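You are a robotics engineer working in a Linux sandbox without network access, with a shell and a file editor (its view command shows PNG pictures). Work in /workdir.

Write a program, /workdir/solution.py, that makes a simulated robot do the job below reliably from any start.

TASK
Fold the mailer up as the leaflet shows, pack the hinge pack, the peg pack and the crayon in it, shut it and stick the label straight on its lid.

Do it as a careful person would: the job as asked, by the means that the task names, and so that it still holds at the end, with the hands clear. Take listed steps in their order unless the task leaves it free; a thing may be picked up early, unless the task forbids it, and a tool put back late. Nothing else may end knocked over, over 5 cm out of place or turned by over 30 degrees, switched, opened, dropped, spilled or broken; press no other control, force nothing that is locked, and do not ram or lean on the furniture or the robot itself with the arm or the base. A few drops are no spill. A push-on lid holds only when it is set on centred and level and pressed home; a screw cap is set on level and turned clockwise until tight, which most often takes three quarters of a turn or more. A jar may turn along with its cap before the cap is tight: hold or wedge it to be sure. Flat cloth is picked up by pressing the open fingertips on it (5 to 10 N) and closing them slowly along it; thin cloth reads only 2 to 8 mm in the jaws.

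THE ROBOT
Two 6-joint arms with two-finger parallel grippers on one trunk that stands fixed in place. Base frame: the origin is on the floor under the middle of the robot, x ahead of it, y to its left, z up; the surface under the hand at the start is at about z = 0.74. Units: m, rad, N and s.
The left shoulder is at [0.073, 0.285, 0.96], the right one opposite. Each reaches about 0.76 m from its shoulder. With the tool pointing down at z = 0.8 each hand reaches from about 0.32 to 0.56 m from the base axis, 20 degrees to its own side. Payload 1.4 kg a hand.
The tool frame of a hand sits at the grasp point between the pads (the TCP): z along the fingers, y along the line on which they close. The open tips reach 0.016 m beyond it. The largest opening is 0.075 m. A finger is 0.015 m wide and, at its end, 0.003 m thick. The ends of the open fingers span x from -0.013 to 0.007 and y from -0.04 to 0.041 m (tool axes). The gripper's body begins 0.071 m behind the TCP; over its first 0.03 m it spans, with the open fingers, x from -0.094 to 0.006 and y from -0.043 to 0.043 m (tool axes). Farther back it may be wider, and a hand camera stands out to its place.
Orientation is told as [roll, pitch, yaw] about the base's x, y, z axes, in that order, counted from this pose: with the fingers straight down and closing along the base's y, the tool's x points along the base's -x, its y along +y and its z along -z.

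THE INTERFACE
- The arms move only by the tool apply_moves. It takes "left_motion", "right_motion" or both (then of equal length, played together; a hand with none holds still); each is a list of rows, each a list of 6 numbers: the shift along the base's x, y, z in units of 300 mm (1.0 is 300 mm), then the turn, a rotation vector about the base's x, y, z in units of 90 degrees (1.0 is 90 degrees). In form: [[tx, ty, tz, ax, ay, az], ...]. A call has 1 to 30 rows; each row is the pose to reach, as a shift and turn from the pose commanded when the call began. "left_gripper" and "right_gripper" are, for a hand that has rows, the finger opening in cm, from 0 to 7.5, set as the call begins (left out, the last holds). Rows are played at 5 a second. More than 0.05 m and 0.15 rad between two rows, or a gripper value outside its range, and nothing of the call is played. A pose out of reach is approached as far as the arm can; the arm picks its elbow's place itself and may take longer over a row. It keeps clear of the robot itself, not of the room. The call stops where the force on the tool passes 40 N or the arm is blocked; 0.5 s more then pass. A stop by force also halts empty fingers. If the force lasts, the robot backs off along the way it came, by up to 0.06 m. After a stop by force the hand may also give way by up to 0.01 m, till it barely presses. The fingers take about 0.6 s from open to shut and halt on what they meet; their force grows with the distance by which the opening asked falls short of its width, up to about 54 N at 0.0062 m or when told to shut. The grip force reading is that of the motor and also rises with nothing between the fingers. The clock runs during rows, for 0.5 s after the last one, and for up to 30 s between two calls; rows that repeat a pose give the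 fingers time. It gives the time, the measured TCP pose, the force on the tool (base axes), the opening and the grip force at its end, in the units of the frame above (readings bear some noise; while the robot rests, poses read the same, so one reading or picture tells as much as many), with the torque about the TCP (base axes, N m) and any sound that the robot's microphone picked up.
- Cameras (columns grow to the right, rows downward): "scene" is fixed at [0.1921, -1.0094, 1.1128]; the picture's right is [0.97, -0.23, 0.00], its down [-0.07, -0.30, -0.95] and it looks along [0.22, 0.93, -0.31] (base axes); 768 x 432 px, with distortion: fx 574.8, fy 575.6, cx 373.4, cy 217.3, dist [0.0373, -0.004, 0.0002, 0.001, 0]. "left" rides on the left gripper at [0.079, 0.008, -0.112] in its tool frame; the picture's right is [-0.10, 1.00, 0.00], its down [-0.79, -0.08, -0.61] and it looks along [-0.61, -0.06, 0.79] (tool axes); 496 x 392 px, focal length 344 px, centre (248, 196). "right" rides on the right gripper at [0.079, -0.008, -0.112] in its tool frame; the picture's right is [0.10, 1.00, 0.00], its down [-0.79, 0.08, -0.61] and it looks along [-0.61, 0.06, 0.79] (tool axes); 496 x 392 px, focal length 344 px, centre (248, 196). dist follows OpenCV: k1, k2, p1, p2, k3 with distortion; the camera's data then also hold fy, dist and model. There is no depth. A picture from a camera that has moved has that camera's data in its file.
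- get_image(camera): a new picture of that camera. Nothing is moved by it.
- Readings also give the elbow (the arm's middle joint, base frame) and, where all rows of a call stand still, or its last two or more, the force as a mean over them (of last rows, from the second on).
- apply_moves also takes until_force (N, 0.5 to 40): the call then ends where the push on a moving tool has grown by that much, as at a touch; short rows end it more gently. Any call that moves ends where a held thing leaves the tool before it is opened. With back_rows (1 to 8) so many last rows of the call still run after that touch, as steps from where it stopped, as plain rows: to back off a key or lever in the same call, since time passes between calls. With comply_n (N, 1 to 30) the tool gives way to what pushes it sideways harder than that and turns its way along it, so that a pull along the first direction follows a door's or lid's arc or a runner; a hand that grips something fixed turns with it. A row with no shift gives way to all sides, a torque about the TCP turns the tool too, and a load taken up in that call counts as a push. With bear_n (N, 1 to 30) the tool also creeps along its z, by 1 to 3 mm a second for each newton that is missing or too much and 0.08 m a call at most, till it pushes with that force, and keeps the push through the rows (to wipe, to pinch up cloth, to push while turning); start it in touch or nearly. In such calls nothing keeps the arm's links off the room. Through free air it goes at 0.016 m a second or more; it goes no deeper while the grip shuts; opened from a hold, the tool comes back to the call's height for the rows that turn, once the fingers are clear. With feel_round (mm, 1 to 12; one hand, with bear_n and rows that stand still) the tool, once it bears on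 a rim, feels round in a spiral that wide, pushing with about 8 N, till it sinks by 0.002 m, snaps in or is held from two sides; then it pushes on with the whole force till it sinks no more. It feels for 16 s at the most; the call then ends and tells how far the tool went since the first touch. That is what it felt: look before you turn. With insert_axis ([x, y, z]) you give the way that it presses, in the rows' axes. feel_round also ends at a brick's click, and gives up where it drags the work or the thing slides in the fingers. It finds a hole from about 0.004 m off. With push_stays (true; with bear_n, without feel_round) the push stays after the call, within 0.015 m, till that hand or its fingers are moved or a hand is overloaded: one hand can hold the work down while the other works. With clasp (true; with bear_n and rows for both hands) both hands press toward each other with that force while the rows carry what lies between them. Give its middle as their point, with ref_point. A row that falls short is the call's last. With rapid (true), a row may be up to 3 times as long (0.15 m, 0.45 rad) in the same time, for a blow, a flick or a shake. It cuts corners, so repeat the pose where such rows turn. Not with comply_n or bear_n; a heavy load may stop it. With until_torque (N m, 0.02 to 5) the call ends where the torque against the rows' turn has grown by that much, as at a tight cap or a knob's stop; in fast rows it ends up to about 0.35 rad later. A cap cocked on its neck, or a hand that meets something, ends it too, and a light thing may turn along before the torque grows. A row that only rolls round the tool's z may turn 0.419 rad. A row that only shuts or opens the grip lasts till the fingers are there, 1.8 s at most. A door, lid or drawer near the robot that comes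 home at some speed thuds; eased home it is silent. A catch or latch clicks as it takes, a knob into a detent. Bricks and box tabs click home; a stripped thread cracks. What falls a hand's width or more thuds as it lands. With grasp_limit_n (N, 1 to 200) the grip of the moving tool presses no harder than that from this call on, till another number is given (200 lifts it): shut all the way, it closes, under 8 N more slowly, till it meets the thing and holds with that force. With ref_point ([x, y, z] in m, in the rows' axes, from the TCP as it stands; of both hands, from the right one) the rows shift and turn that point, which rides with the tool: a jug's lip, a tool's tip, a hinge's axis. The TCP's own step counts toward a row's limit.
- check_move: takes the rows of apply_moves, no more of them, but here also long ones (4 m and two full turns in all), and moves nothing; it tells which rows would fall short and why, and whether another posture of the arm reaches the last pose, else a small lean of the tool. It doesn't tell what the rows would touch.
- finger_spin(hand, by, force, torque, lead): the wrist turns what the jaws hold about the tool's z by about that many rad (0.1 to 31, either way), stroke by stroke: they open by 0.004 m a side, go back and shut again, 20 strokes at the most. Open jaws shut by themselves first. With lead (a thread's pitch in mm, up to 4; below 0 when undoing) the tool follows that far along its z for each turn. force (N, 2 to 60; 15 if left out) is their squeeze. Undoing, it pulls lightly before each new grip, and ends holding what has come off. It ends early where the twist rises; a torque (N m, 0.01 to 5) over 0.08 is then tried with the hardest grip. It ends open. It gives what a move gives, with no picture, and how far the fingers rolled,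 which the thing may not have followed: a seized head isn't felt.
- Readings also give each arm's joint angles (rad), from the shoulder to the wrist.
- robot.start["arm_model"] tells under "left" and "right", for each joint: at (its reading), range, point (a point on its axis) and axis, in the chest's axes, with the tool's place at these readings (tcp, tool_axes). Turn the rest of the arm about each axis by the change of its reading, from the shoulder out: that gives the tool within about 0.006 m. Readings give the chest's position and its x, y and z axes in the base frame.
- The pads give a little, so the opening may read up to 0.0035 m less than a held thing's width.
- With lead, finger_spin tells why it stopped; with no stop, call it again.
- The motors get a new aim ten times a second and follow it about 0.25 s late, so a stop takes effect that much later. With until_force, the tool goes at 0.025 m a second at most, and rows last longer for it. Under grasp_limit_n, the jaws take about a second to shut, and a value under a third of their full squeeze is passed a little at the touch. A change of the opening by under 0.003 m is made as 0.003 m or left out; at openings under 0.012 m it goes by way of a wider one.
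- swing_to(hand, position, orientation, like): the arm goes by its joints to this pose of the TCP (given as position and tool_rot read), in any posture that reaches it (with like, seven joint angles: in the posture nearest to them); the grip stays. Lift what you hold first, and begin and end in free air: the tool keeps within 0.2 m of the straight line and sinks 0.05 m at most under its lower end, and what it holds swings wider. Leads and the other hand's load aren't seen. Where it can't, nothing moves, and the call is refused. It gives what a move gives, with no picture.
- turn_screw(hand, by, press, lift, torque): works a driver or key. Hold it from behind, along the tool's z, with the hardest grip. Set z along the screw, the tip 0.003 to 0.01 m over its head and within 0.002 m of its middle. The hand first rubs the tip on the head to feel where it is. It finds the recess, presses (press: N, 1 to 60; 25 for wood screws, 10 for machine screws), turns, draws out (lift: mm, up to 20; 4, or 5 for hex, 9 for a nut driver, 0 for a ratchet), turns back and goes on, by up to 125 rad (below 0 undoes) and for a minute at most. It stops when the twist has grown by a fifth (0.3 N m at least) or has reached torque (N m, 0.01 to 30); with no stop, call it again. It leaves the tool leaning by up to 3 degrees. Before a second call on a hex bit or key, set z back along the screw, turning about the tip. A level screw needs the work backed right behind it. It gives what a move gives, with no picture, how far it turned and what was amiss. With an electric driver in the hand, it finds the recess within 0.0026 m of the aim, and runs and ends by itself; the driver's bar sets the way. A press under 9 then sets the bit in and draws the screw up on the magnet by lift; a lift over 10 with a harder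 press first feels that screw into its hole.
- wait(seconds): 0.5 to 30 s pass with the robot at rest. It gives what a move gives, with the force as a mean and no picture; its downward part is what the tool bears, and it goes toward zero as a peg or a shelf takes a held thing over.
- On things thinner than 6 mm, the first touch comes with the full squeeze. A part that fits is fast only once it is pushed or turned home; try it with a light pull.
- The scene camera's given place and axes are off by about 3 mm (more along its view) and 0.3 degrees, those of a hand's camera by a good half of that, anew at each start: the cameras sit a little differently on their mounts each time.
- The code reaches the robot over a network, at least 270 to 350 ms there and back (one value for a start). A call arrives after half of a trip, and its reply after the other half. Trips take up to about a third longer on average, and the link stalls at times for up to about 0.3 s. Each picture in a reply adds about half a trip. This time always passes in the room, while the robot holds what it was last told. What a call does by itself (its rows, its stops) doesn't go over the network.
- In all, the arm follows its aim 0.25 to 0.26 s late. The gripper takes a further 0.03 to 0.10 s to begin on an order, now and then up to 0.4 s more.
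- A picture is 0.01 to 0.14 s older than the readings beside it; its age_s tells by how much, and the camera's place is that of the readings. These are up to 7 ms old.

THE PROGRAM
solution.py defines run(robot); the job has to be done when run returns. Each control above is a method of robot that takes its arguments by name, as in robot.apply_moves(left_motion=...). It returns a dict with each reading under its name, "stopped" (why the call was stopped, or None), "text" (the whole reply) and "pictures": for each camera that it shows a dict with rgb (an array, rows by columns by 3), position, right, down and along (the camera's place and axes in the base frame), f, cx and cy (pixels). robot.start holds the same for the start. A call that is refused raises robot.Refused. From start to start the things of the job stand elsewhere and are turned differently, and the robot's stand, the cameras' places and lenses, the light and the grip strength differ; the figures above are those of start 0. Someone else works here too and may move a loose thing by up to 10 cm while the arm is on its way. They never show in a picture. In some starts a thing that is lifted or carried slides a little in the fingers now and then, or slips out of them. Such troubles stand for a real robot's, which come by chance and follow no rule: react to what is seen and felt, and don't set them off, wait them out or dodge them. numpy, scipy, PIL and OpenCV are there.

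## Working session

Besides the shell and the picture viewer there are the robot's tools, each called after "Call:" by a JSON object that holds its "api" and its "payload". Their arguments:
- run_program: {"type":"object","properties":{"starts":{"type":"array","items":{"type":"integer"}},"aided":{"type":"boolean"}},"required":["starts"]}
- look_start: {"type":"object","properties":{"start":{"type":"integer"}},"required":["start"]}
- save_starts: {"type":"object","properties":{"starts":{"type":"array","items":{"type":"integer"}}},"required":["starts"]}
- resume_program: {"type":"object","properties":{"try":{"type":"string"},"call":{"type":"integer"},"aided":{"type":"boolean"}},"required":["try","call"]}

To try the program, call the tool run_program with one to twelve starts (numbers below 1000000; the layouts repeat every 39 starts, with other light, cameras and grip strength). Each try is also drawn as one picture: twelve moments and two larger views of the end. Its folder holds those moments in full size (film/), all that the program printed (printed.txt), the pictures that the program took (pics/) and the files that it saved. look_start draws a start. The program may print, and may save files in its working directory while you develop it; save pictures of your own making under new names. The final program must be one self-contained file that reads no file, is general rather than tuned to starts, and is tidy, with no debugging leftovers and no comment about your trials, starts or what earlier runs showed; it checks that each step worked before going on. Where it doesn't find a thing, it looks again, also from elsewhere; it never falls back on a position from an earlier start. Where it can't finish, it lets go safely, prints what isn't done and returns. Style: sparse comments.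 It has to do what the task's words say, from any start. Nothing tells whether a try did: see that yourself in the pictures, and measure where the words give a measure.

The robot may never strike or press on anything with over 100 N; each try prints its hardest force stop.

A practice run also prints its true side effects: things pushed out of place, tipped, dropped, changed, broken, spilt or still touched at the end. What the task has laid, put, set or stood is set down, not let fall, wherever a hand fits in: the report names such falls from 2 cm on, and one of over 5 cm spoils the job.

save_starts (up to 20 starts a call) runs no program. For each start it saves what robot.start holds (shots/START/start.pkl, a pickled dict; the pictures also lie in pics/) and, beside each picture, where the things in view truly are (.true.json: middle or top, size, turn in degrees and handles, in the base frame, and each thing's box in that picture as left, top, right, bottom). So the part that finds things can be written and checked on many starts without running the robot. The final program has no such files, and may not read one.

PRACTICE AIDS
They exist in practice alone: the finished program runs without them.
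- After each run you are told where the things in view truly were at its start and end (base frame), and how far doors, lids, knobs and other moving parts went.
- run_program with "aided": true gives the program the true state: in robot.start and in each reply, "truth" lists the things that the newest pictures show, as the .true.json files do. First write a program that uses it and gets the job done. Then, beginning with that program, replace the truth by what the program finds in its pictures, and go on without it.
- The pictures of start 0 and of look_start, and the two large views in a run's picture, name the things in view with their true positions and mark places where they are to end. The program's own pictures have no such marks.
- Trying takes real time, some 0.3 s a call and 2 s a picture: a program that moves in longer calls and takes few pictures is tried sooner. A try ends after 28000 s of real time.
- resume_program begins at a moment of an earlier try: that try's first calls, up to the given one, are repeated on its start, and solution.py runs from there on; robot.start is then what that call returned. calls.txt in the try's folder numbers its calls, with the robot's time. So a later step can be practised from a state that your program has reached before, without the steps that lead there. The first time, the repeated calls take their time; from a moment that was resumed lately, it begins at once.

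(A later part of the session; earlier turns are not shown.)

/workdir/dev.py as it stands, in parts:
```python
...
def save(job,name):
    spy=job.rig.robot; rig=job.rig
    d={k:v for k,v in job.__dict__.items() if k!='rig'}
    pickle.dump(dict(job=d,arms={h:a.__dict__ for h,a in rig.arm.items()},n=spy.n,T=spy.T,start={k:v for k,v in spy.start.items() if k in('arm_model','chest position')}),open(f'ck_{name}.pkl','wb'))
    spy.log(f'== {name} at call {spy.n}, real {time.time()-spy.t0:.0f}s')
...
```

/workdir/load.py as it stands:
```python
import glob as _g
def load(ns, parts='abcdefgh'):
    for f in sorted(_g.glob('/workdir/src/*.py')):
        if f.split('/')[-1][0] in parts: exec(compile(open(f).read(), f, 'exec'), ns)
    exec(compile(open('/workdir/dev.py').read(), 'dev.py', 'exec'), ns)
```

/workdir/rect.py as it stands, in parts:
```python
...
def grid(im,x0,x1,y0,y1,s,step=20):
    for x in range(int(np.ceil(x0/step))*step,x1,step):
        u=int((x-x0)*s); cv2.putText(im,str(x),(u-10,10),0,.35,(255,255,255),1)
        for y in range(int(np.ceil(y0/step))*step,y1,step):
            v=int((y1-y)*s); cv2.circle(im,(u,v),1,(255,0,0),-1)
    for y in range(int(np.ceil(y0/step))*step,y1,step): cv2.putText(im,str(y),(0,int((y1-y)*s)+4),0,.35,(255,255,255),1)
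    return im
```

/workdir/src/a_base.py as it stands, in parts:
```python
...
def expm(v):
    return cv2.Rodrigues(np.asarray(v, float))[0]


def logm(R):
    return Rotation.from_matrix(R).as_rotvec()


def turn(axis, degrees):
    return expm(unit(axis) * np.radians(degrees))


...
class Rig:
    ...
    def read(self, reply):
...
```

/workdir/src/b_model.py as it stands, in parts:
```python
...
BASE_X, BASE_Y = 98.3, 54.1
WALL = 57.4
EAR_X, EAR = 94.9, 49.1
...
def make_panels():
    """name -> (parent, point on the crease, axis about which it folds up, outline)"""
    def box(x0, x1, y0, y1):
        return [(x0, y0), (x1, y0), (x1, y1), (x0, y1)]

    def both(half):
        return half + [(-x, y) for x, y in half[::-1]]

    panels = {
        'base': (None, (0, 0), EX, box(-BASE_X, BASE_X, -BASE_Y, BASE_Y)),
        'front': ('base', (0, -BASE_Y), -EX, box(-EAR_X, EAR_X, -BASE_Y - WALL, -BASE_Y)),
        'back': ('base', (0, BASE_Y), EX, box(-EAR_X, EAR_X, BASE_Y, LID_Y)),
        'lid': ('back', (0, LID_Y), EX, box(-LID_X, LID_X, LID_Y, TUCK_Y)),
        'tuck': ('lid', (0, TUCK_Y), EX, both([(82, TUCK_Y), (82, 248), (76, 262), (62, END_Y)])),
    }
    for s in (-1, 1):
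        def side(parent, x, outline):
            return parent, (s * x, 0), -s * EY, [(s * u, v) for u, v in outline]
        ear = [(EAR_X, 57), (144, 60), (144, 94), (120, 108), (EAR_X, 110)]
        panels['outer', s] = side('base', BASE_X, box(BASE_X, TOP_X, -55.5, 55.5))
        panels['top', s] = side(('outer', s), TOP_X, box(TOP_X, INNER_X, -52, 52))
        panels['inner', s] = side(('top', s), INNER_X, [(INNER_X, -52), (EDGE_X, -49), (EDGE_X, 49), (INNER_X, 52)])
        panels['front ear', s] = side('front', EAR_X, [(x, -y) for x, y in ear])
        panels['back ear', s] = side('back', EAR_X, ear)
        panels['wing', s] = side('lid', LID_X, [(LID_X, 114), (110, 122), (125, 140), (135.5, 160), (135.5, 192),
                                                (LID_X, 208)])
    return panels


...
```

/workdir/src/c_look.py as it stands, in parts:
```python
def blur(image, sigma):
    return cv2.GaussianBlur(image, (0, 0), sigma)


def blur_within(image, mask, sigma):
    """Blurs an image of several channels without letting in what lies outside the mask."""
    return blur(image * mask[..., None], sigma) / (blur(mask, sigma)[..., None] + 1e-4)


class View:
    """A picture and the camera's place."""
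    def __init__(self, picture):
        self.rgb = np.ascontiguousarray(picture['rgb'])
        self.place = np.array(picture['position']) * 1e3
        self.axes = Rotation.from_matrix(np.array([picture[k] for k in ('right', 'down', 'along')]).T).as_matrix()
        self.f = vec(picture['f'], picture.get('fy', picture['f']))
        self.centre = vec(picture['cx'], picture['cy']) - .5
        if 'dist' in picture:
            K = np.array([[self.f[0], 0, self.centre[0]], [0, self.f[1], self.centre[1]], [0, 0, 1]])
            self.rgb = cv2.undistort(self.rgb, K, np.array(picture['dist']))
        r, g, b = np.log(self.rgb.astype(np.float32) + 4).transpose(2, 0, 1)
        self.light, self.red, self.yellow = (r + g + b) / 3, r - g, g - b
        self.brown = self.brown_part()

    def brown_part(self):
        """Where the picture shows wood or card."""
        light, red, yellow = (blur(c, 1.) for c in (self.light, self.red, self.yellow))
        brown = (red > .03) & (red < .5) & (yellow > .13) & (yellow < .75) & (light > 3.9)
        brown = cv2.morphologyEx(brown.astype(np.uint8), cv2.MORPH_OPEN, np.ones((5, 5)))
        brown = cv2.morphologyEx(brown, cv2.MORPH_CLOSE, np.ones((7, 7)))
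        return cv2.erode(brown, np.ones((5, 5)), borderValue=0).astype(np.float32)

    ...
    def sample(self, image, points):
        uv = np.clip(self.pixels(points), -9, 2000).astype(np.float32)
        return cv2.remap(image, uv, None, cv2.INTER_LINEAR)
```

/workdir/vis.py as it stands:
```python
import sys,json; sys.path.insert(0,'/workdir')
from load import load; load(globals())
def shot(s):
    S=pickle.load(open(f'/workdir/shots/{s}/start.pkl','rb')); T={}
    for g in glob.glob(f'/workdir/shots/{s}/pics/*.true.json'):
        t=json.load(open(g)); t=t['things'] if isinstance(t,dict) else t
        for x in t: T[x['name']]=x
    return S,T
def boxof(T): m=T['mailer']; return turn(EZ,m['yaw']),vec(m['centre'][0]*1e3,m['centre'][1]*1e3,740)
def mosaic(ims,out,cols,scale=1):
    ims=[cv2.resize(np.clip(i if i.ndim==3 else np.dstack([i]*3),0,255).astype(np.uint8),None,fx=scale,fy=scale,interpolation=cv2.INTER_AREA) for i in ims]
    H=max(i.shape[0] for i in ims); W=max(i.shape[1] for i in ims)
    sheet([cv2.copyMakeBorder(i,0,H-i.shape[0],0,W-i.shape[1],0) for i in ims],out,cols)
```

View /workdir/v/m.png

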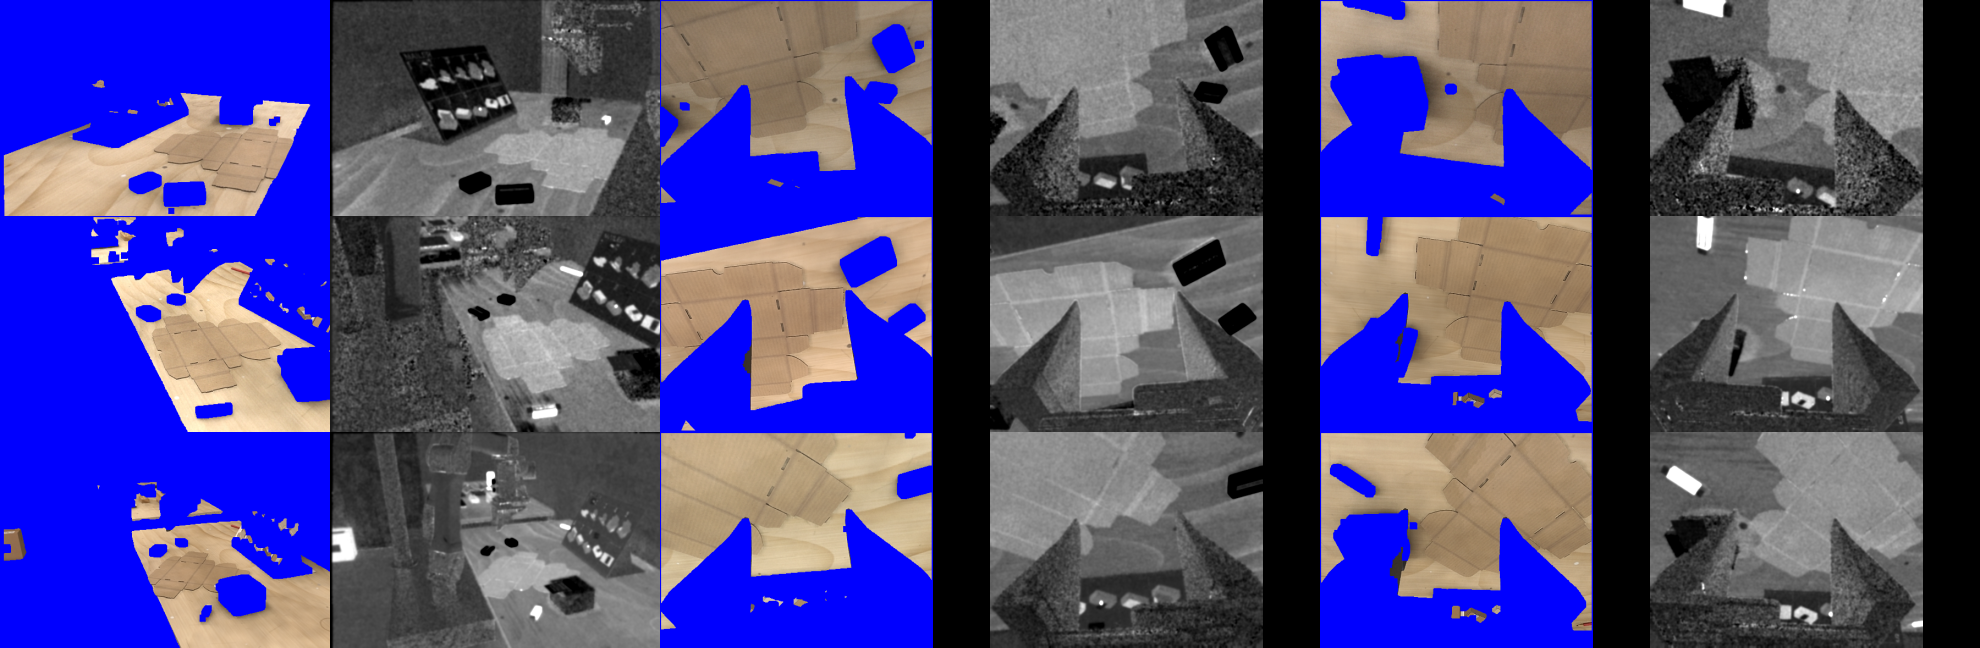

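```bash
cd /workdir; python - <<'E'
s=open('src/c_look.py').read()
s=s.replace("        self.brown = self.brown_part()\n","        self.pink = self.red - .3 * self.yellow\n        self.brown = self.brown_part()\n")
s+='''

class Blank:
    """The looks of the flat blank on a grid in its own frame, to find it in pictures."""
    CELL, CORNER = 1.5, vec(-255, -145)

    def __init__(self):
        x, y = np.meshgrid(np.arange(340), np.arange(298))
        self.grid = np.dstack([x * self.CELL + self.CORNER[0], y * self.CELL + self.CORNER[1], x * 0 + CARD])
        self.card = self.drawn(outline for _, _, _, outline in PANELS.values())
        self.creases = self.drawn(self.crease(*panel) for panel in PANELS.values() if panel[0]) * self.card
        self.slots = self.drawn([(sx * x, sy * y) for x, y in ((90, 17.5), (93.2, 17.5), (93.2, 39.5), (90, 39.5))]
                                for sx in (-1, 1) for sy in (-1, 1))

    @staticmethod
    def crease(parent, point, axis, outline):
        along = (np.array(outline) - point) @ axis[:2]
        return [point + a * axis[:2] + b * axis[1::-1] for a, b in
                ((along.min(), -3), (along.max(), -3), (along.max(), 3), (along.min(), 3))]

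    def drawn(self, outlines):
        rows, columns = self.grid.shape[:2]
        fine = np.zeros((rows * 6, columns * 6), np.uint8)
        for outline in outlines:
            cv2.fillPoly(fine, [np.round((np.array(outline) - self.CORNER) / self.CELL * 6 + 2.5).astype(np.int32)], 255)
        return cv2.resize(fine, (columns, rows), interpolation=cv2.INTER_AREA).astype(np.float32) / 255

    def align(self, view, R, t, sway=(15, 4), scales=(10, 6, 3.5, 2, 1.3)):
        """Moves the view's camera till it sees the blank at (R, t). Returns the fit (0 to 1) and the information
        matrix of the camera's shift and turn."""
        layers = np.dstack([view.pink * 25, view.light * 6, view.brown])
        points, prior = self.grid @ R.T + t, np.diag(np.repeat(1 / vec(sway[0], np.radians(sway[1])) ** 2, 3))
        rays = self.grid - R.T @ (view.place - t)
        beside = (self.grid[..., :2] - rays[..., :2] * CARD / rays[..., 2:] * -1 - self.CORNER) / self.CELL
        solid = self.card - self.slots
        rims = np.maximum(cv2.remap(solid, beside.astype(np.float32), None, cv2.INTER_LINEAR) - solid, 0)
        looks, moved, fit, information = np.dstack([self.card, self.creases, self.slots, rims]), np.zeros(6), 0., prior
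        for scale in np.repeat(scales, 3):
            seen = view.sample(layers, points)
            mask = (seen[..., 2] > .99).astype(np.float32)
            both = np.dstack([seen[..., :2], looks])
            both = blur_within(both, mask, scale / self.CELL) - blur_within(both, mask, (3 * scale + 4) / self.CELL)
            stride = int(max(1, scale / 2))
            rows, columns = np.nonzero(((mask > 0) & (blur(self.card, 10) > .03))[::stride, ::stride])
            at = rows * stride, columns * stride
            if len(rows) * stride ** 2 < 4000:
                return 0., prior
            gains = np.linalg.lstsq(both[at][:, 2:], both[at][:, :2], rcond=None)[0]
            model = both[..., 2:] @ gains
            miss = model[at] - both[at][:, :2]
            dy, dx = (g[at] / self.CELL for g in np.gradient(model, axis=(0, 1)))
            ray = points[at] - view.place
            slope = dx[..., None] * R[:, 0] + dy[..., None] * R[:, 1]
            slope = slope - R[:, 2] * (slope @ ray[..., None]) / (ray @ R[:, 2])[:, None, None]
            J = -np.concatenate([slope, np.cross(ray[:, None], slope)], -1)
            spread = 1.5 * np.median(abs(miss), 0) + 1e-6
            weight = 1 / (spread ** 2 + (miss / 3) ** 2) * (stride * self.CELL / (6 * scale)) ** 2
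            J, miss, weight = J.reshape(-1, 6), miss.ravel(), weight.ravel()
            information = J.T @ (J * weight[:, None])
            step = np.linalg.solve(information + prior, J.T @ (weight * miss) - prior @ moved)
            view.place, view.axes, moved = view.place + step[:3], expm(step[3:]) @ view.axes, moved + step
            fit = np.corrcoef(model[at].sum(1) - 2 * model[at][:, 1], both[at][:, 0] - both[at][:, 1])[0, 1]
        return fit, information
'''
open('src/c_look.py','w').write(s)
E
cat > /tmp/d4.py <<'E'
exec(open('/workdir/vis.py').read())
B=Blank(); X,Y=np.meshgrid(np.arange(-235,235,.5),np.arange(280,-125,-.5)); G=np.dstack([X,Y,X*0+3]); acc=0; W=0; out=[]
t0=time.time()
for s in range(39):
    S,T=shot(s); R,t=boxof(T); line=f'{s:2d}'
    for c in ('left','right'):
        V=View(S['pictures'][c]); p0,A0=V.place,V.axes
        fit,I=B.align(V,R,t); Rt=Rotation.from_euler('xyz',S[c+'_tool_rot']).as_matrix()@TOOL_DOWN; tip=np.array(S[c+'_position'])*1e3+Rt@TIP
        Q=V.axes@A0.T; e=V.place+Q@(tip-p0)-tip; sd=np.sqrt(np.diag(np.linalg.inv(I)))
        line+=f' | {fit:.2f} tip {e} rot {np.degrees(logm(Q))} sd {sd[:3].max():.1f} {np.degrees(sd[3:].max()):.2f}'.ljust(78)
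        out.append((s,c,fit,V.place,V.axes,p0,A0,I))
        if fit>.6:
            F=V.sample(np.dstack([V.light,V.pink,V.brown]),G@R.T+t); m=(F[...,2]>.99).astype(np.float32)
            F=F[...,:2]-cv2.resize(blur_within(F[::4,::4,:2].copy(),m[::4,::4].copy(),12),m.shape[::-1]); w=m/np.linalg.norm(G@R.T+t-V.place,axis=2)**4*1e10
            acc=acc+F*w[...,None]; W=W+w
    print(line)
print(time.time()-t0)
pickle.dump(out,open('/tmp/al.pkl','wb'))
A=acc/(W[...,None]+1e-9); im=np.dstack([128+700*A[...,0]]*3).clip(0,255).astype(np.uint8); im2=np.dstack([128+4000*A[...,1]]*3).clip(0,255).astype(np.uint8)
for p in PANELS.values(): cv2.polylines(im2,[np.round(((np.array(p[3])-(-235,280))*(2,-2))*8).astype(np.int32)],True,(0,0,255),1,cv2.LINE_AA,3)
np.save('/tmp/avg.npy',A); cv2.imwrite('/workdir/v/m.png',np.hstack([im,im2]))
E
python /tmp/d4.py
```

```text
 0 | 0.42 tip [-1.9 -2.7 -6.1] rot [-0.7 -2.4 -2.6] sd 0.5 0.06                  | 0.29 tip [-0.9 -2.5 -4. ] rot [-0.9 -1.1 -2.6] sd 0.5 0.07                 
 1 | 0.65 tip [ 0.9 -2.1 -8.2] rot [ 1.  -4.  -3.1] sd 0.6 0.08                  | 0.65 tip [ -2.7  -1.7 -10.5] rot [ 0.3 -0.4  4. ] sd 0.8 0.13              
 2 | 0.45 tip [-2.  -6.9 -0.2] rot [-1.2 -1.6 -2.9] sd 0.4 0.06                  | 0.59 tip [-2.7  4.3 -2.2] rot [ 0.7 -4.3 -3.2] sd 0.7 0.08                 
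 3 | 0.51 tip [ 1.3 -2.6 -1.5] rot [ 0.8 -3.4  1.4] sd 0.4 0.05                  | 0.67 tip [-1.   3.2 -1.4] rot [ 0.6 -1.7 -0.8] sd 0.4 0.05                 
 4 | 0.21 tip [ 10.1 -49.1   1.2] rot [ 4.9 -2.2  3.1] sd 1.4 0.15               | 0.62 tip [ 0.9 -2.   0.1] rot [ 1.9  0.2 -1.2] sd 0.8 0.08                 
 5 | 0.64 tip [ 0.3 10.6 -0.5] rot [ 3.5  1.3 -2.2] sd 0.6 0.07                  | 0.63 tip [-2.3  5.8 -6.3] rot [ 1.6 -2.6  1.2] sd 0.7 0.09                 
 6 | 0.41 tip [ 0.7 -3.3  2.2] rot [ 1.7 -2.4 -3.2] sd 0.5 0.06                  | 0.38 tip [-1.6  3.9  0.7] rot [ 0.5 -2.8  0.6] sd 0.6 0.07                 
 7 | 0.44 tip [ 3.1  9.  -7.4] rot [ 1.   0.9 -4.9] sd 0.5 0.07                  | 0.49 tip [-1.4 -4.  -2.7] rot [-1.4 -0.9  0.3] sd 0.5 0.06                 
 8 | 0.65 tip [-3.4  1.5 -8.7] rot [ 0.4 -3.5 -2.1] sd 0.5 0.06                  | 0.77 tip [ 0.6 -1.4 -5.6] rot [-0.2 -2.   1.2] sd 0.6 0.10                 
 9 | 0.06 tip [ 4.3 -1.7 -5.1] rot [-0.7 -0.5 -1.1] sd 29.1 2.79                 | 0.78 tip [ 0.9 12.8 15.7] rot [-0.3  1.3 -0.4] sd 7.3 0.53                 
10 | 0.38 tip [ 0.8 -6.6 -1.1] rot [ 0.  -3.9 -2.4] sd 0.6 0.09                  | 0.49 tip [-3.3 18.9 15.6] rot [-2.1  0.4 -0.6] sd 13.8 1.04                
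11 | 0.38 tip [-1.8 -5.2  0.9] rot [ 0.5 -1.4 -2.1] sd 0.6 0.08                  | 0.62 tip [-0.9  2.1 -2.3] rot [1.9 4.1 0.6] sd 0.5 0.07                    
12 | 0.51 tip [  0.2  10.  -11.3] rot [ 1.7  1.  -1.2] sd 0.7 0.09               | 0.59 tip [ 2.2 -6.1 -1.8] rot [-1.4  0.2  1.7] sd 0.5 0.05                 
13 | 0.57 tip [-0.5  5.9 -2.3] rot [ 2.7 -0.  -3.4] sd 0.6 0.12                  | 0.56 tip [ 0.3 -2.  -4.1] rot [ 0.2 -0.4 -2.2] sd 1.2 0.17                 
14 | 0.63 tip [ 1.  -4.1 -3.6] rot [ 1.1 -4.5 -0.9] sd 0.7 0.13                  | 0.56 tip [-4.1  2.6 -0. ] rot [ 0.5 -1.4 -2.7] sd 0.6 0.08                 
15 | 0.60 tip [-0.7  8.5 -6. ] rot [ 2.5  0.5 -1.7] sd 0.5 0.07                  | 0.54 tip [ 1.9 -1.4 -6.4] rot [-0.9 -3.5 -1.9] sd 0.8 0.12                 
16 | 0.67 tip [-3.8  2.1 -2.2] rot [ 0.4 -1.3  2. ] sd 0.6 0.09                  | 0.68 tip [-1.9 -1.9 -0.8] rot [ 2.1  0.6 -2.9] sd 0.5 0.07                 
17 | 0.53 tip [ 0.7  0.8 -3. ] rot [0.  0.6 1.4] sd 0.8 0.09                     | 0.50 tip [-2.   0.2 -4.3] rot [ 0.5 -1.5 -2.5] sd 0.5 0.06                 
18 | 0.28 tip [ 8.7 17.9 -1.4] rot [ 0.7  2.7 -2.5] sd 1.5 0.24                  | 0.69 tip [-8.8 -6.4 -0.5] rot [-0.5  2.3 -3.4] sd 0.7 0.10                 
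19 | 0.45 tip [ 4.8 -4.5 11.9] rot [-1.3  2.5 -2.9] sd 2.6 0.35                  | 0.76 tip [-7.  11.3 -6. ] rot [ 1.   3.2 -0.1] sd 19.1 1.38                
20 | 0.59 tip [  7.5 -19.2  20. ] rot [ 1.7 -0.6  0.3] sd 2.8 0.29               | 0.61 tip [-5.1 -1.3 11. ] rot [-1.8 -0.5  0.1] sd 8.4 0.41                 
21 | 0.52 tip [-0.5  3.   0.9] rot [1.7 0.5 1.1] sd 0.8 0.13                     | 0.57 tip [-1.7  2.3 -2.1] rot [-0.4 -0.5 -0.4] sd 0.7 0.10                 
22 | 0.49 tip [-1.1  3.8  1.8] rot [3.6 0.5 0.5] sd 0.7 0.10                     | 0.00 tip [0. 0. 0.] rot [0. 0. 0.] sd 15.0 4.00                            
23 | 0.69 tip [  6.3  -2.9 -16.1] rot [ 0.5 -2.   1.8] sd 6.8 0.61               | 0.49 tip [-3.2 -2.3  1.8] rot [-1.5 -1.9  1. ] sd 0.5 0.08                 
24 | 0.47 tip [-0.8  4.2 -2.1] rot [-0.6 -0.3 -3.8] sd 0.5 0.06                  | 0.61 tip [-1.9 -0.4  1.1] rot [-3.1 -3.4 -0.1] sd 0.8 0.14                 
25 | 0.62 tip [ 1.2 -5.9 -2.9] rot [ 0.1 -3.8  0.7] sd 0.4 0.05                  | 0.54 tip [-1.5  0.6 -4.2] rot [-0.2 -4.7  1.5] sd 0.7 0.08                 
26 | 0.00 tip [0. 0. 0.] rot [0. 0. 0.] sd 15.0 4.00                             | 0.54 tip [ 2.4  1.7 -3.7] rot [ 0.7 -3.2  0.1] sd 0.3 0.04                 
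27 | 0.66 tip [ 3.8  5.5 -4.2] rot [ 2.6 -2.  -2.2] sd 0.5 0.08                  | 0.67 tip [-5.   2.4 -2. ] rot [ 0.7 -1.5 -1.4] sd 1.0 0.15                 
28 | 0.49 tip [-5.7 -1.5 -5.3] rot [-1.8 -1.5  0.3] sd 0.6 0.09                  | 0.65 tip [ 5.6 -9.8 -5.9] rot [ 0.5 -3.2 -0.5] sd 6.3 0.78                 
29 | 0.39 tip [ 3.4 -1.8 -6.7] rot [ 1.3 -2.6  1.6] sd 0.6 0.08                  | 0.60 tip [-0.2  0.4 -2.6] rot [-0.6  0.3  0.1] sd 0.8 0.11                 
30 | 0.51 tip [ 2.1 -7.7 -9.6] rot [-0.4 -3.9  0. ] sd 0.7 0.07                  | 0.42 tip [-3.  -2.7 -1.5] rot [-0.1  1.3 -1. ] sd 0.3 0.04                 
31 | 0.57 tip [-6.4  1.5 -0.7] rot [ 0.6 -2.4  1.9] sd 0.4 0.06                  | 0.76 tip [ 2.3 -1.6 -4.1] rot [-0.7 -0.3 -0. ] sd 0.5 0.08                 
32 | 0.59 tip [ 0.6  6.7 -2.9] rot [ 1.3  1.2 -2.9] sd 0.5 0.05                  | 0.64 tip [-0.3  0.8 -4.8] rot [ 2.1 -0.6 -3.6] sd 0.4 0.05                 
33 | 0.58 tip [-3.9 -4.3 -5.7] rot [-0.9 -3.6  1.8] sd 0.6 0.08                  | 0.55 tip [ 0.2 10.1 -3.9] rot [ 2.8 -6.  -1.8] sd 1.1 0.17                 
34 | 0.72 tip [-16.9 -36.   -6. ] rot [ 1.2 -3.   3.3] sd 4.9 0.42               | 0.41 tip [ 3.3 -0.3 -3.9] rot [-1.7  0.  -2.5] sd 0.8 0.09                 
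35 | 0.28 tip [ 24.4 -17.4  -5.8] rot [ 2.6 -0.6 -1.6] sd 1.5 0.23               | 0.71 tip [ 2.1  0.7 -2.8] rot [-1.6 -3.1  3.2] sd 0.6 0.07                 
36 | 0.43 tip [-0.7  0.8 -4.3] rot [ 0.5 -2.5 -0.7] sd 0.5 0.07                  | 0.64 tip [ 0.  -0.7 -1.4] rot [-0.5 -1.8  0.6] sd 0.4 0.05                 
37 | 0.65 tip [-6.5  0.  -3.8] rot [-1.6 -0.5  5. ] sd 0.5 0.07                  | 0.59 tip [  3.2 -15.   -2.7] rot [-3.5 -0.   0.9] sd 0.7 0.08              
38 | 0.59 tip [ 7.7  0.6 -6. ] rot [ 0.4 -2.8 -1.2] sd 0.6 0.08                  | 0.68 tip [ 3.  -3.1  0.4] rot [-2.9 -1.3 -1.7] sd 0.5 0.05                 
71.51333332061768
```

View /workdir/v/m.png

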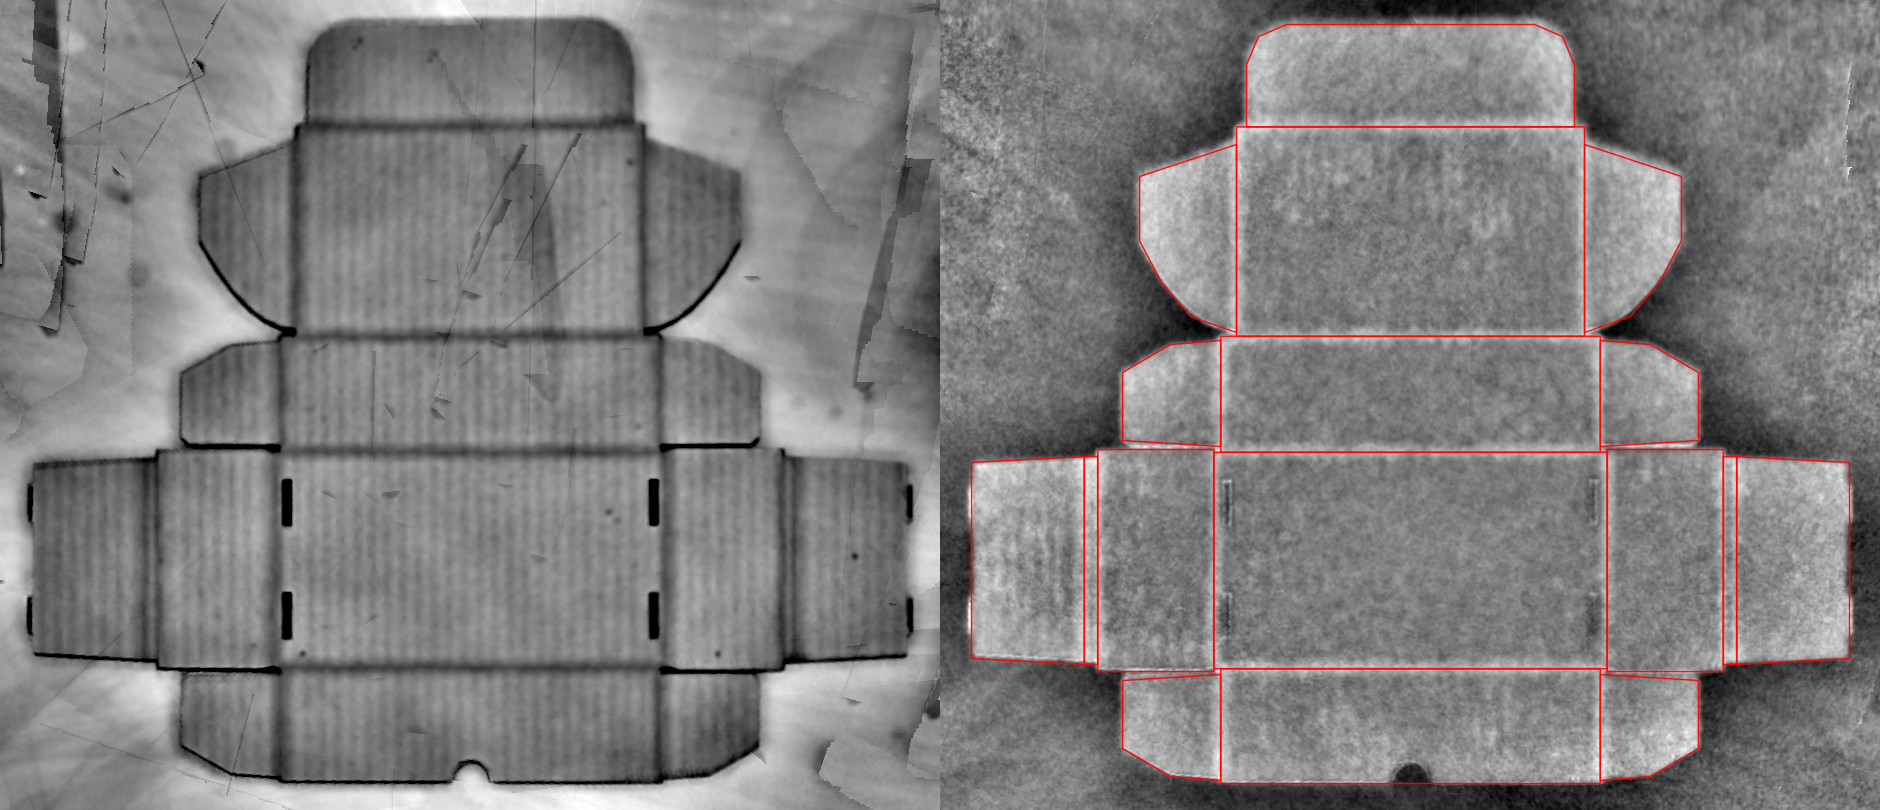

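```bash
cd /workdir; cat > /tmp/d5.py <<'E'
exec(open('/workdir/vis.py').read())
A=np.load('/tmp/avg.npy'); A=(A[:,1:]+A[:,1:][:,::-1])/2; A=A[:,469:]
k=5; ims=[]
for ch,g in ((0,-500),(1,4000)):
    im=np.dstack([128+g*A[...,ch]]*3).clip(0,255).astype(np.uint8); im=cv2.resize(im,None,fx=2,fy=2,interpolation=cv2.INTER_CUBIC)
    P=lambda p:np.round(((np.array(p,float)-(0,280))*(4,-4)+.5)*8).astype(np.int32)
    for p in PANELS.values(): cv2.polylines(im,[P(p[3])],True,(0,0,255),1,cv2.LINE_AA,3)
    for x in range(0,235,10):
        for y in range(-120,280,10): cv2.circle(im,tuple(P((x,y))),8,(255,100,0),-1,8,3)
        if x%20==0: cv2.putText(im,str(x),(x*4-10,12),0,.4,(0,255,255))
    for y in range(-120,280,20): cv2.putText(im,str(y),(0,(280-y)*4+4),0,.4,(0,255,255))
    ims.append(im)
cv2.imwrite('/workdir/v/m.png',np.hstack(ims))
np.set_printoptions(precision=2,linewidth=250)
def prof(ch,x=None,y=None,a=0,b=0):
    if x is not None: v=A[int((280-b)*2):int((280-a)*2)+1,x[0]*2:x[1]*2,ch].mean(1)[::-1]
    else: v=A[int((280-y[1])*2):int((280-y[0])*2),int(a*2):int(b*2)+1,ch].mean(0)
    print(ch,x,y,a,(v*(100,1000)[ch]).round().astype(int).tolist())
prof(0,y=(20,36),a=86,b=104); prof(0,x=(90,93),a=12,b=46); prof(0,x=(20,70),a=46,b=62); prof(0,y=(-15,15),a=148,b=170); prof(0,y=(130,200),a=80,b=95); prof(0,x=(20,70),a=105,b=119);prof(0,x=(20,70),a=210,b=224)
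E
python /tmp/d5.py
```

```text
0 None (20, 36) 86 [3, 3, 3, 3, 3, 0, -7, -18, -27, -29, -29, -29, -31, -34, -32, -26, -16, -7, -2, -2, -3, -4, -5, -6, -6, -5, -4, -3, -3, -2, -1, -1, 0, 1, 1, 2, 2]
0 (90, 93) None 12 [3, 4, 4, 4, 4, 5, 4, 4, 3, 0, -7, -17, -26, -32, -35, -35, -35, -34, -34, -33, -33, -32, -32, -32, -31, -31, -30, -29, -29, -29, -29, -29, -28, -29, -28, -28, -27, -28, -28, -28, -28, -28, -29, -29, -29, -30, -30, -31, -31, -31, -33, -34, -35, -37, -39, -38, -31, -17, -4, 2, 4, 5, 5, 5, 4, 4, 4, 4, 4]
0 (20, 70) None 46 [2, 2, 2, 2, 2, 2, 1, 1, 0, -1, -2, -3, -5, -6, -7, -7, -8, -8, -7, -7, -6, -5, -4, -3, -2, -1, 0, 0, 1, 1, 1, 1, 1]
0 None (-15, 15) 148 [2, 2, 2, 2, 2, 2, 1, 1, 0, -1, -2, -3, -4, -5, -6, -7, -8, -8, -7, -6, -5, -4, -3, -3, -4, -5, -6, -7, -8, -7, -7, -6, -5, -4, -4, -3, -3, -2, -2, -1, -1, 0, 1, 1, 2]
0 None (130, 200) 80 [0, 0, -1, -1, -2, -3, -3, -4, -5, -6, -7, -8, -9, -9, -9, -9, -8, -7, -6, -6, -5, -4, -3, -2, -2, -1, -1, 0, 0, 0, 0]
0 (20, 70) None 105 [1, 1, 1, 1, 0, 0, -1, -2, -3, -4, -5, -6, -7, -8, -8, -8, -7, -6, -5, -4, -3, -3, -1, 0, 0, 1, 2, 2, 2]
0 (20, 70) None 210 [-1, -1, -1, -1, -1, -2, -2, -3, -4, -5, -6, -7, -8, -8, -9, -9, -8, -7, -6, -5, -4, -3, -2, -2, -1, 0, 0, 1, 1]
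```

View /workdir/v/m.png

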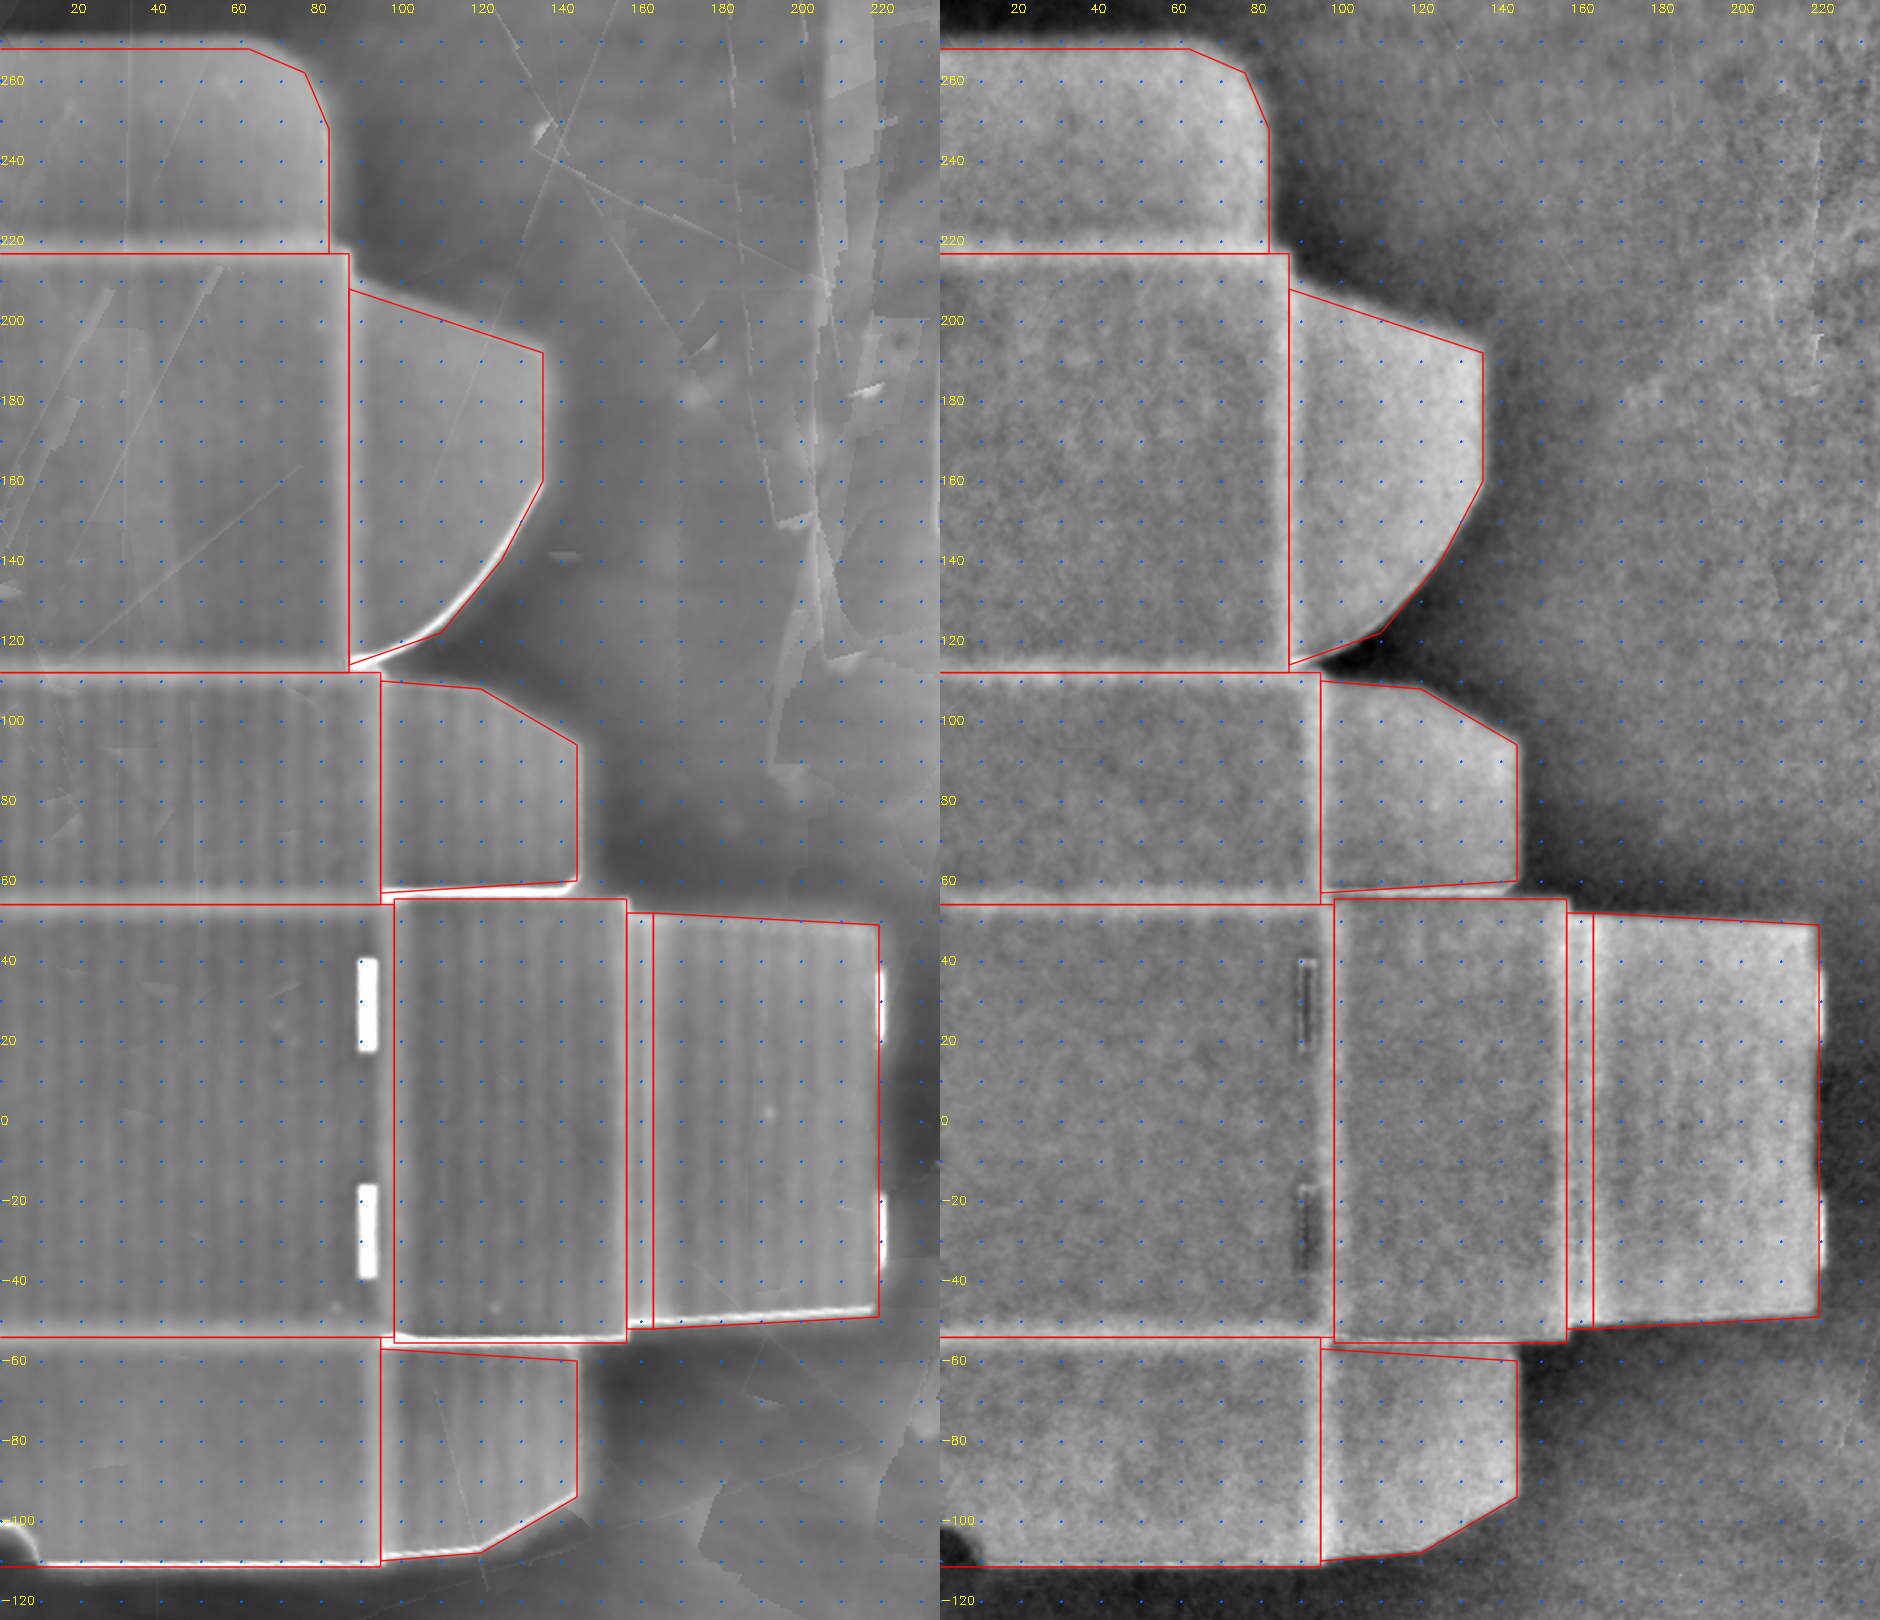

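```bash
cd /workdir; python - <<'E'
s=open('src/c_look.py').read()
s=s.replace("rays[..., 2:] * -1 - self.CORNER","rays[..., 2:] - self.CORNER")
s=s.replace("((90, 17.5), (93.2, 17.5), (93.2, 39.5), (90, 39.5))","((89.4, 17), (93.8, 17), (93.8, 40), (89.4, 40))")
s=s.replace("        self.creases =","        self.card *= 1 - self.drawn([[(9.5 * cos(a), 9.5 * sin(a) - BASE_Y - WALL) for a in range(0, 360, 20)]])\n        self.creases =")
open('src/c_look.py','w').write(s)
s=open('src/b_model.py').read()
s=s.replace("ear = [(EAR_X, 57), (144, 60),","ear = [(EAR_X, 57), (141, 57.5), (144, 60),")
open('src/b_model.py','w').write(s)
E
sed -i 's/if fit>.6:/if fit>.6 and sd[:3].max()<1.5:/' /tmp/d4.py; python /tmp/d4.py | cut -c1-160 | head -14; python /tmp/d5.py
```

```text
 0 | 0.50 tip [ 0.1 -3.7 -3.5] rot [-0.5 -1.5 -2.4] sd 0.4 0.05                  | 0.61 tip [ 1.4 -0.2 -2. ] rot [-1.4 -0.2 -3. ] sd 0.6 0.08                 
 1 | 0.74 tip [ 3.1 -3.9 -5.9] rot [ 1.4 -3.2 -3. ] sd 0.6 0.08                  | 0.69 tip [ 0.1 -2.7 -8.8] rot [0.6 0.9 3.8] sd 0.8 0.12                    
 2 | 0.55 tip [-2.1 -6.3  0.3] rot [-1.4 -1.3 -2.7] sd 0.3 0.04                  | 0.66 tip [-1.   6.9  0.2] rot [ 0.2 -3.7 -3.4] sd 0.6 0.07                 
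 3 | 0.63 tip [ 3.2 -3.4  0.4] rot [ 0.9 -2.6  1.6] sd 0.4 0.05                  | 0.77 tip [-0.6  3.6  1.2] rot [ 0.4 -1.1 -0.9] sd 0.3 0.04                 
 4 | 0.23 tip [ -0.  -42.3 -23.4] rot [ 4.3 -6.3  2.6] sd 1.0 0.11               | 0.72 tip [-0.7 -0.8  1.8] rot [ 1.5  0.3 -1.2] sd 0.6 0.07                 
 5 | 0.73 tip [ 2.8  9.4 -0.8] rot [ 3.7  1.8 -2.2] sd 0.5 0.06                  | 0.76 tip [-0.9  5.9 -2.6] rot [ 1.5 -1.4  0.8] sd 0.7 0.08                 
 6 | 0.53 tip [ 0.1 -2.8  0.5] rot [ 1.6 -2.4 -3.3] sd 0.4 0.04                  | 0.52 tip [-0.6  4.1  1.2] rot [ 0.3 -2.4  0.6] sd 0.4 0.05                 
 7 | 0.70 tip [ 3.6  7.9 -1.8] rot [ 1.4  2.1 -4.8] sd 0.3 0.04                  | 0.76 tip [ 0.8 -0.9  1.7] rot [-2.1 -0.1  0.2] sd 0.4 0.05                 
 8 | 0.74 tip [-1.  -0.7 -4.9] rot [ 0.9 -2.5 -1.9] sd 0.4 0.06                  | 0.81 tip [ 3.5 -0.4 -5.8] rot [-0.4 -1.   1. ] sd 0.7 0.11                 
 9 | 0.93 tip [-6.9  6.6 10.7] rot [ 0.4 -3.1  2.4] sd 1.9 0.16                  | 0.85 tip [  9.8  24.5 -23.9] rot [ 1.8 -0.4 -0.7] sd 5.4 0.36              
10 | 0.53 tip [ 0.4 -6.9 -3.3] rot [-0.  -4.  -2.3] sd 0.4 0.05                  | 0.37 tip [-5.1 -4.7 11.1] rot [0.4 0.4 0.3] sd 9.7 0.58                    
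11 | 0.66 tip [-0.8 -5.4  0.4] rot [ 0.6 -1.4 -2.3] sd 0.4 0.05                  | 0.78 tip [ 1.4  2.6 -0.8] rot [1.8 5.  0.3] sd 0.4 0.06                    
12 | 0.70 tip [ 1.1  9.5 -6.8] rot [ 1.8  2.  -1.1] sd 0.5 0.06                  | 0.65 tip [ 1.  -4.9 -0.3] rot [-1.6  0.4  1.6] sd 0.4 0.04                 
13 | 0.73 tip [ 2.4  6.6 -2.3] rot [ 2.4  1.1 -3.1] sd 0.6 0.12                  | 0.56 tip [ 4.8 -0.5 -1.9] rot [-0.3  0.9 -2.1] sd 1.3 0.20                 
0 None (20, 36) 86 [3, 3, 3, 4, 3, -2, -13, -24, -28, -26, -24, -25, -29, -34, -36, -32, -19, -7, -2, -2, -3, -5, -5, -6, -6, -5, -4, -3, -3, -2, -1, -1, 0, 0, 1, 2, 2]
0 (90, 93) None 12 [3, 4, 4, 4, 5, 5, 6, 6, 5, -2, -15, -27, -33, -33, -32, -32, -31, -31, -30, -30, -29, -29, -29, -28, -28, -27, -27, -27, -26, -26, -26, -26, -26, -25, -25, -25, -26, -26, -26, -26, -27, -27, -28, -28, -29, -29, -29, -30, -30, -31, -33, -38, -48, -59, -58, -39, -16, -1, 6, 7, 6, 6, 5, 5, 4, 4, 4, 4, 4]
0 (20, 70) None 46 [2, 2, 2, 2, 2, 2, 1, 0, -1, -2, -3, -4, -5, -6, -7, -8, -8, -7, -7, -6, -5, -4, -4, -3, -2, -1, 0, 1, 1, 1, 1, 1, 1]
0 None (-15, 15) 148 [2, 2, 2, 2, 2, 2, 1, 1, 0, -1, -2, -3, -4, -5, -6, -7, -8, -8, -7, -6, -5, -3, -2, -3, -4, -5, -6, -7, -8, -7, -6, -5, -4, -4, -3, -3, -2, -2, -1, -1, 0, 0, 1, 2, 2]
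0 None (130, 200) 80 [0, 0, -1, -1, -2, -2, -3, -4, -5, -6, -7, -8, -9, -10, -10, -10, -9, -8, -7, -6, -5, -4, -3, -2, -1, -1, 0, 0, 0, 0, 0]
0 (20, 70) None 105 [1, 1, 1, 1, 0, -1, -2, -3, -4, -5, -6, -7, -8, -8, -7, -6, -6, -5, -4, -3, -2, -1, 0, 1, 2, 3, 3, 3, 3]
0 (20, 70) None 210 [-1, -1, -1, -2, -3, -4, -5, -6, -7, -8, -9, -9, -9, -8, -7, -6, -5, -4, -3, -2, -1, -1, 0, 1, 1, 2, 2, 2, 1]
```

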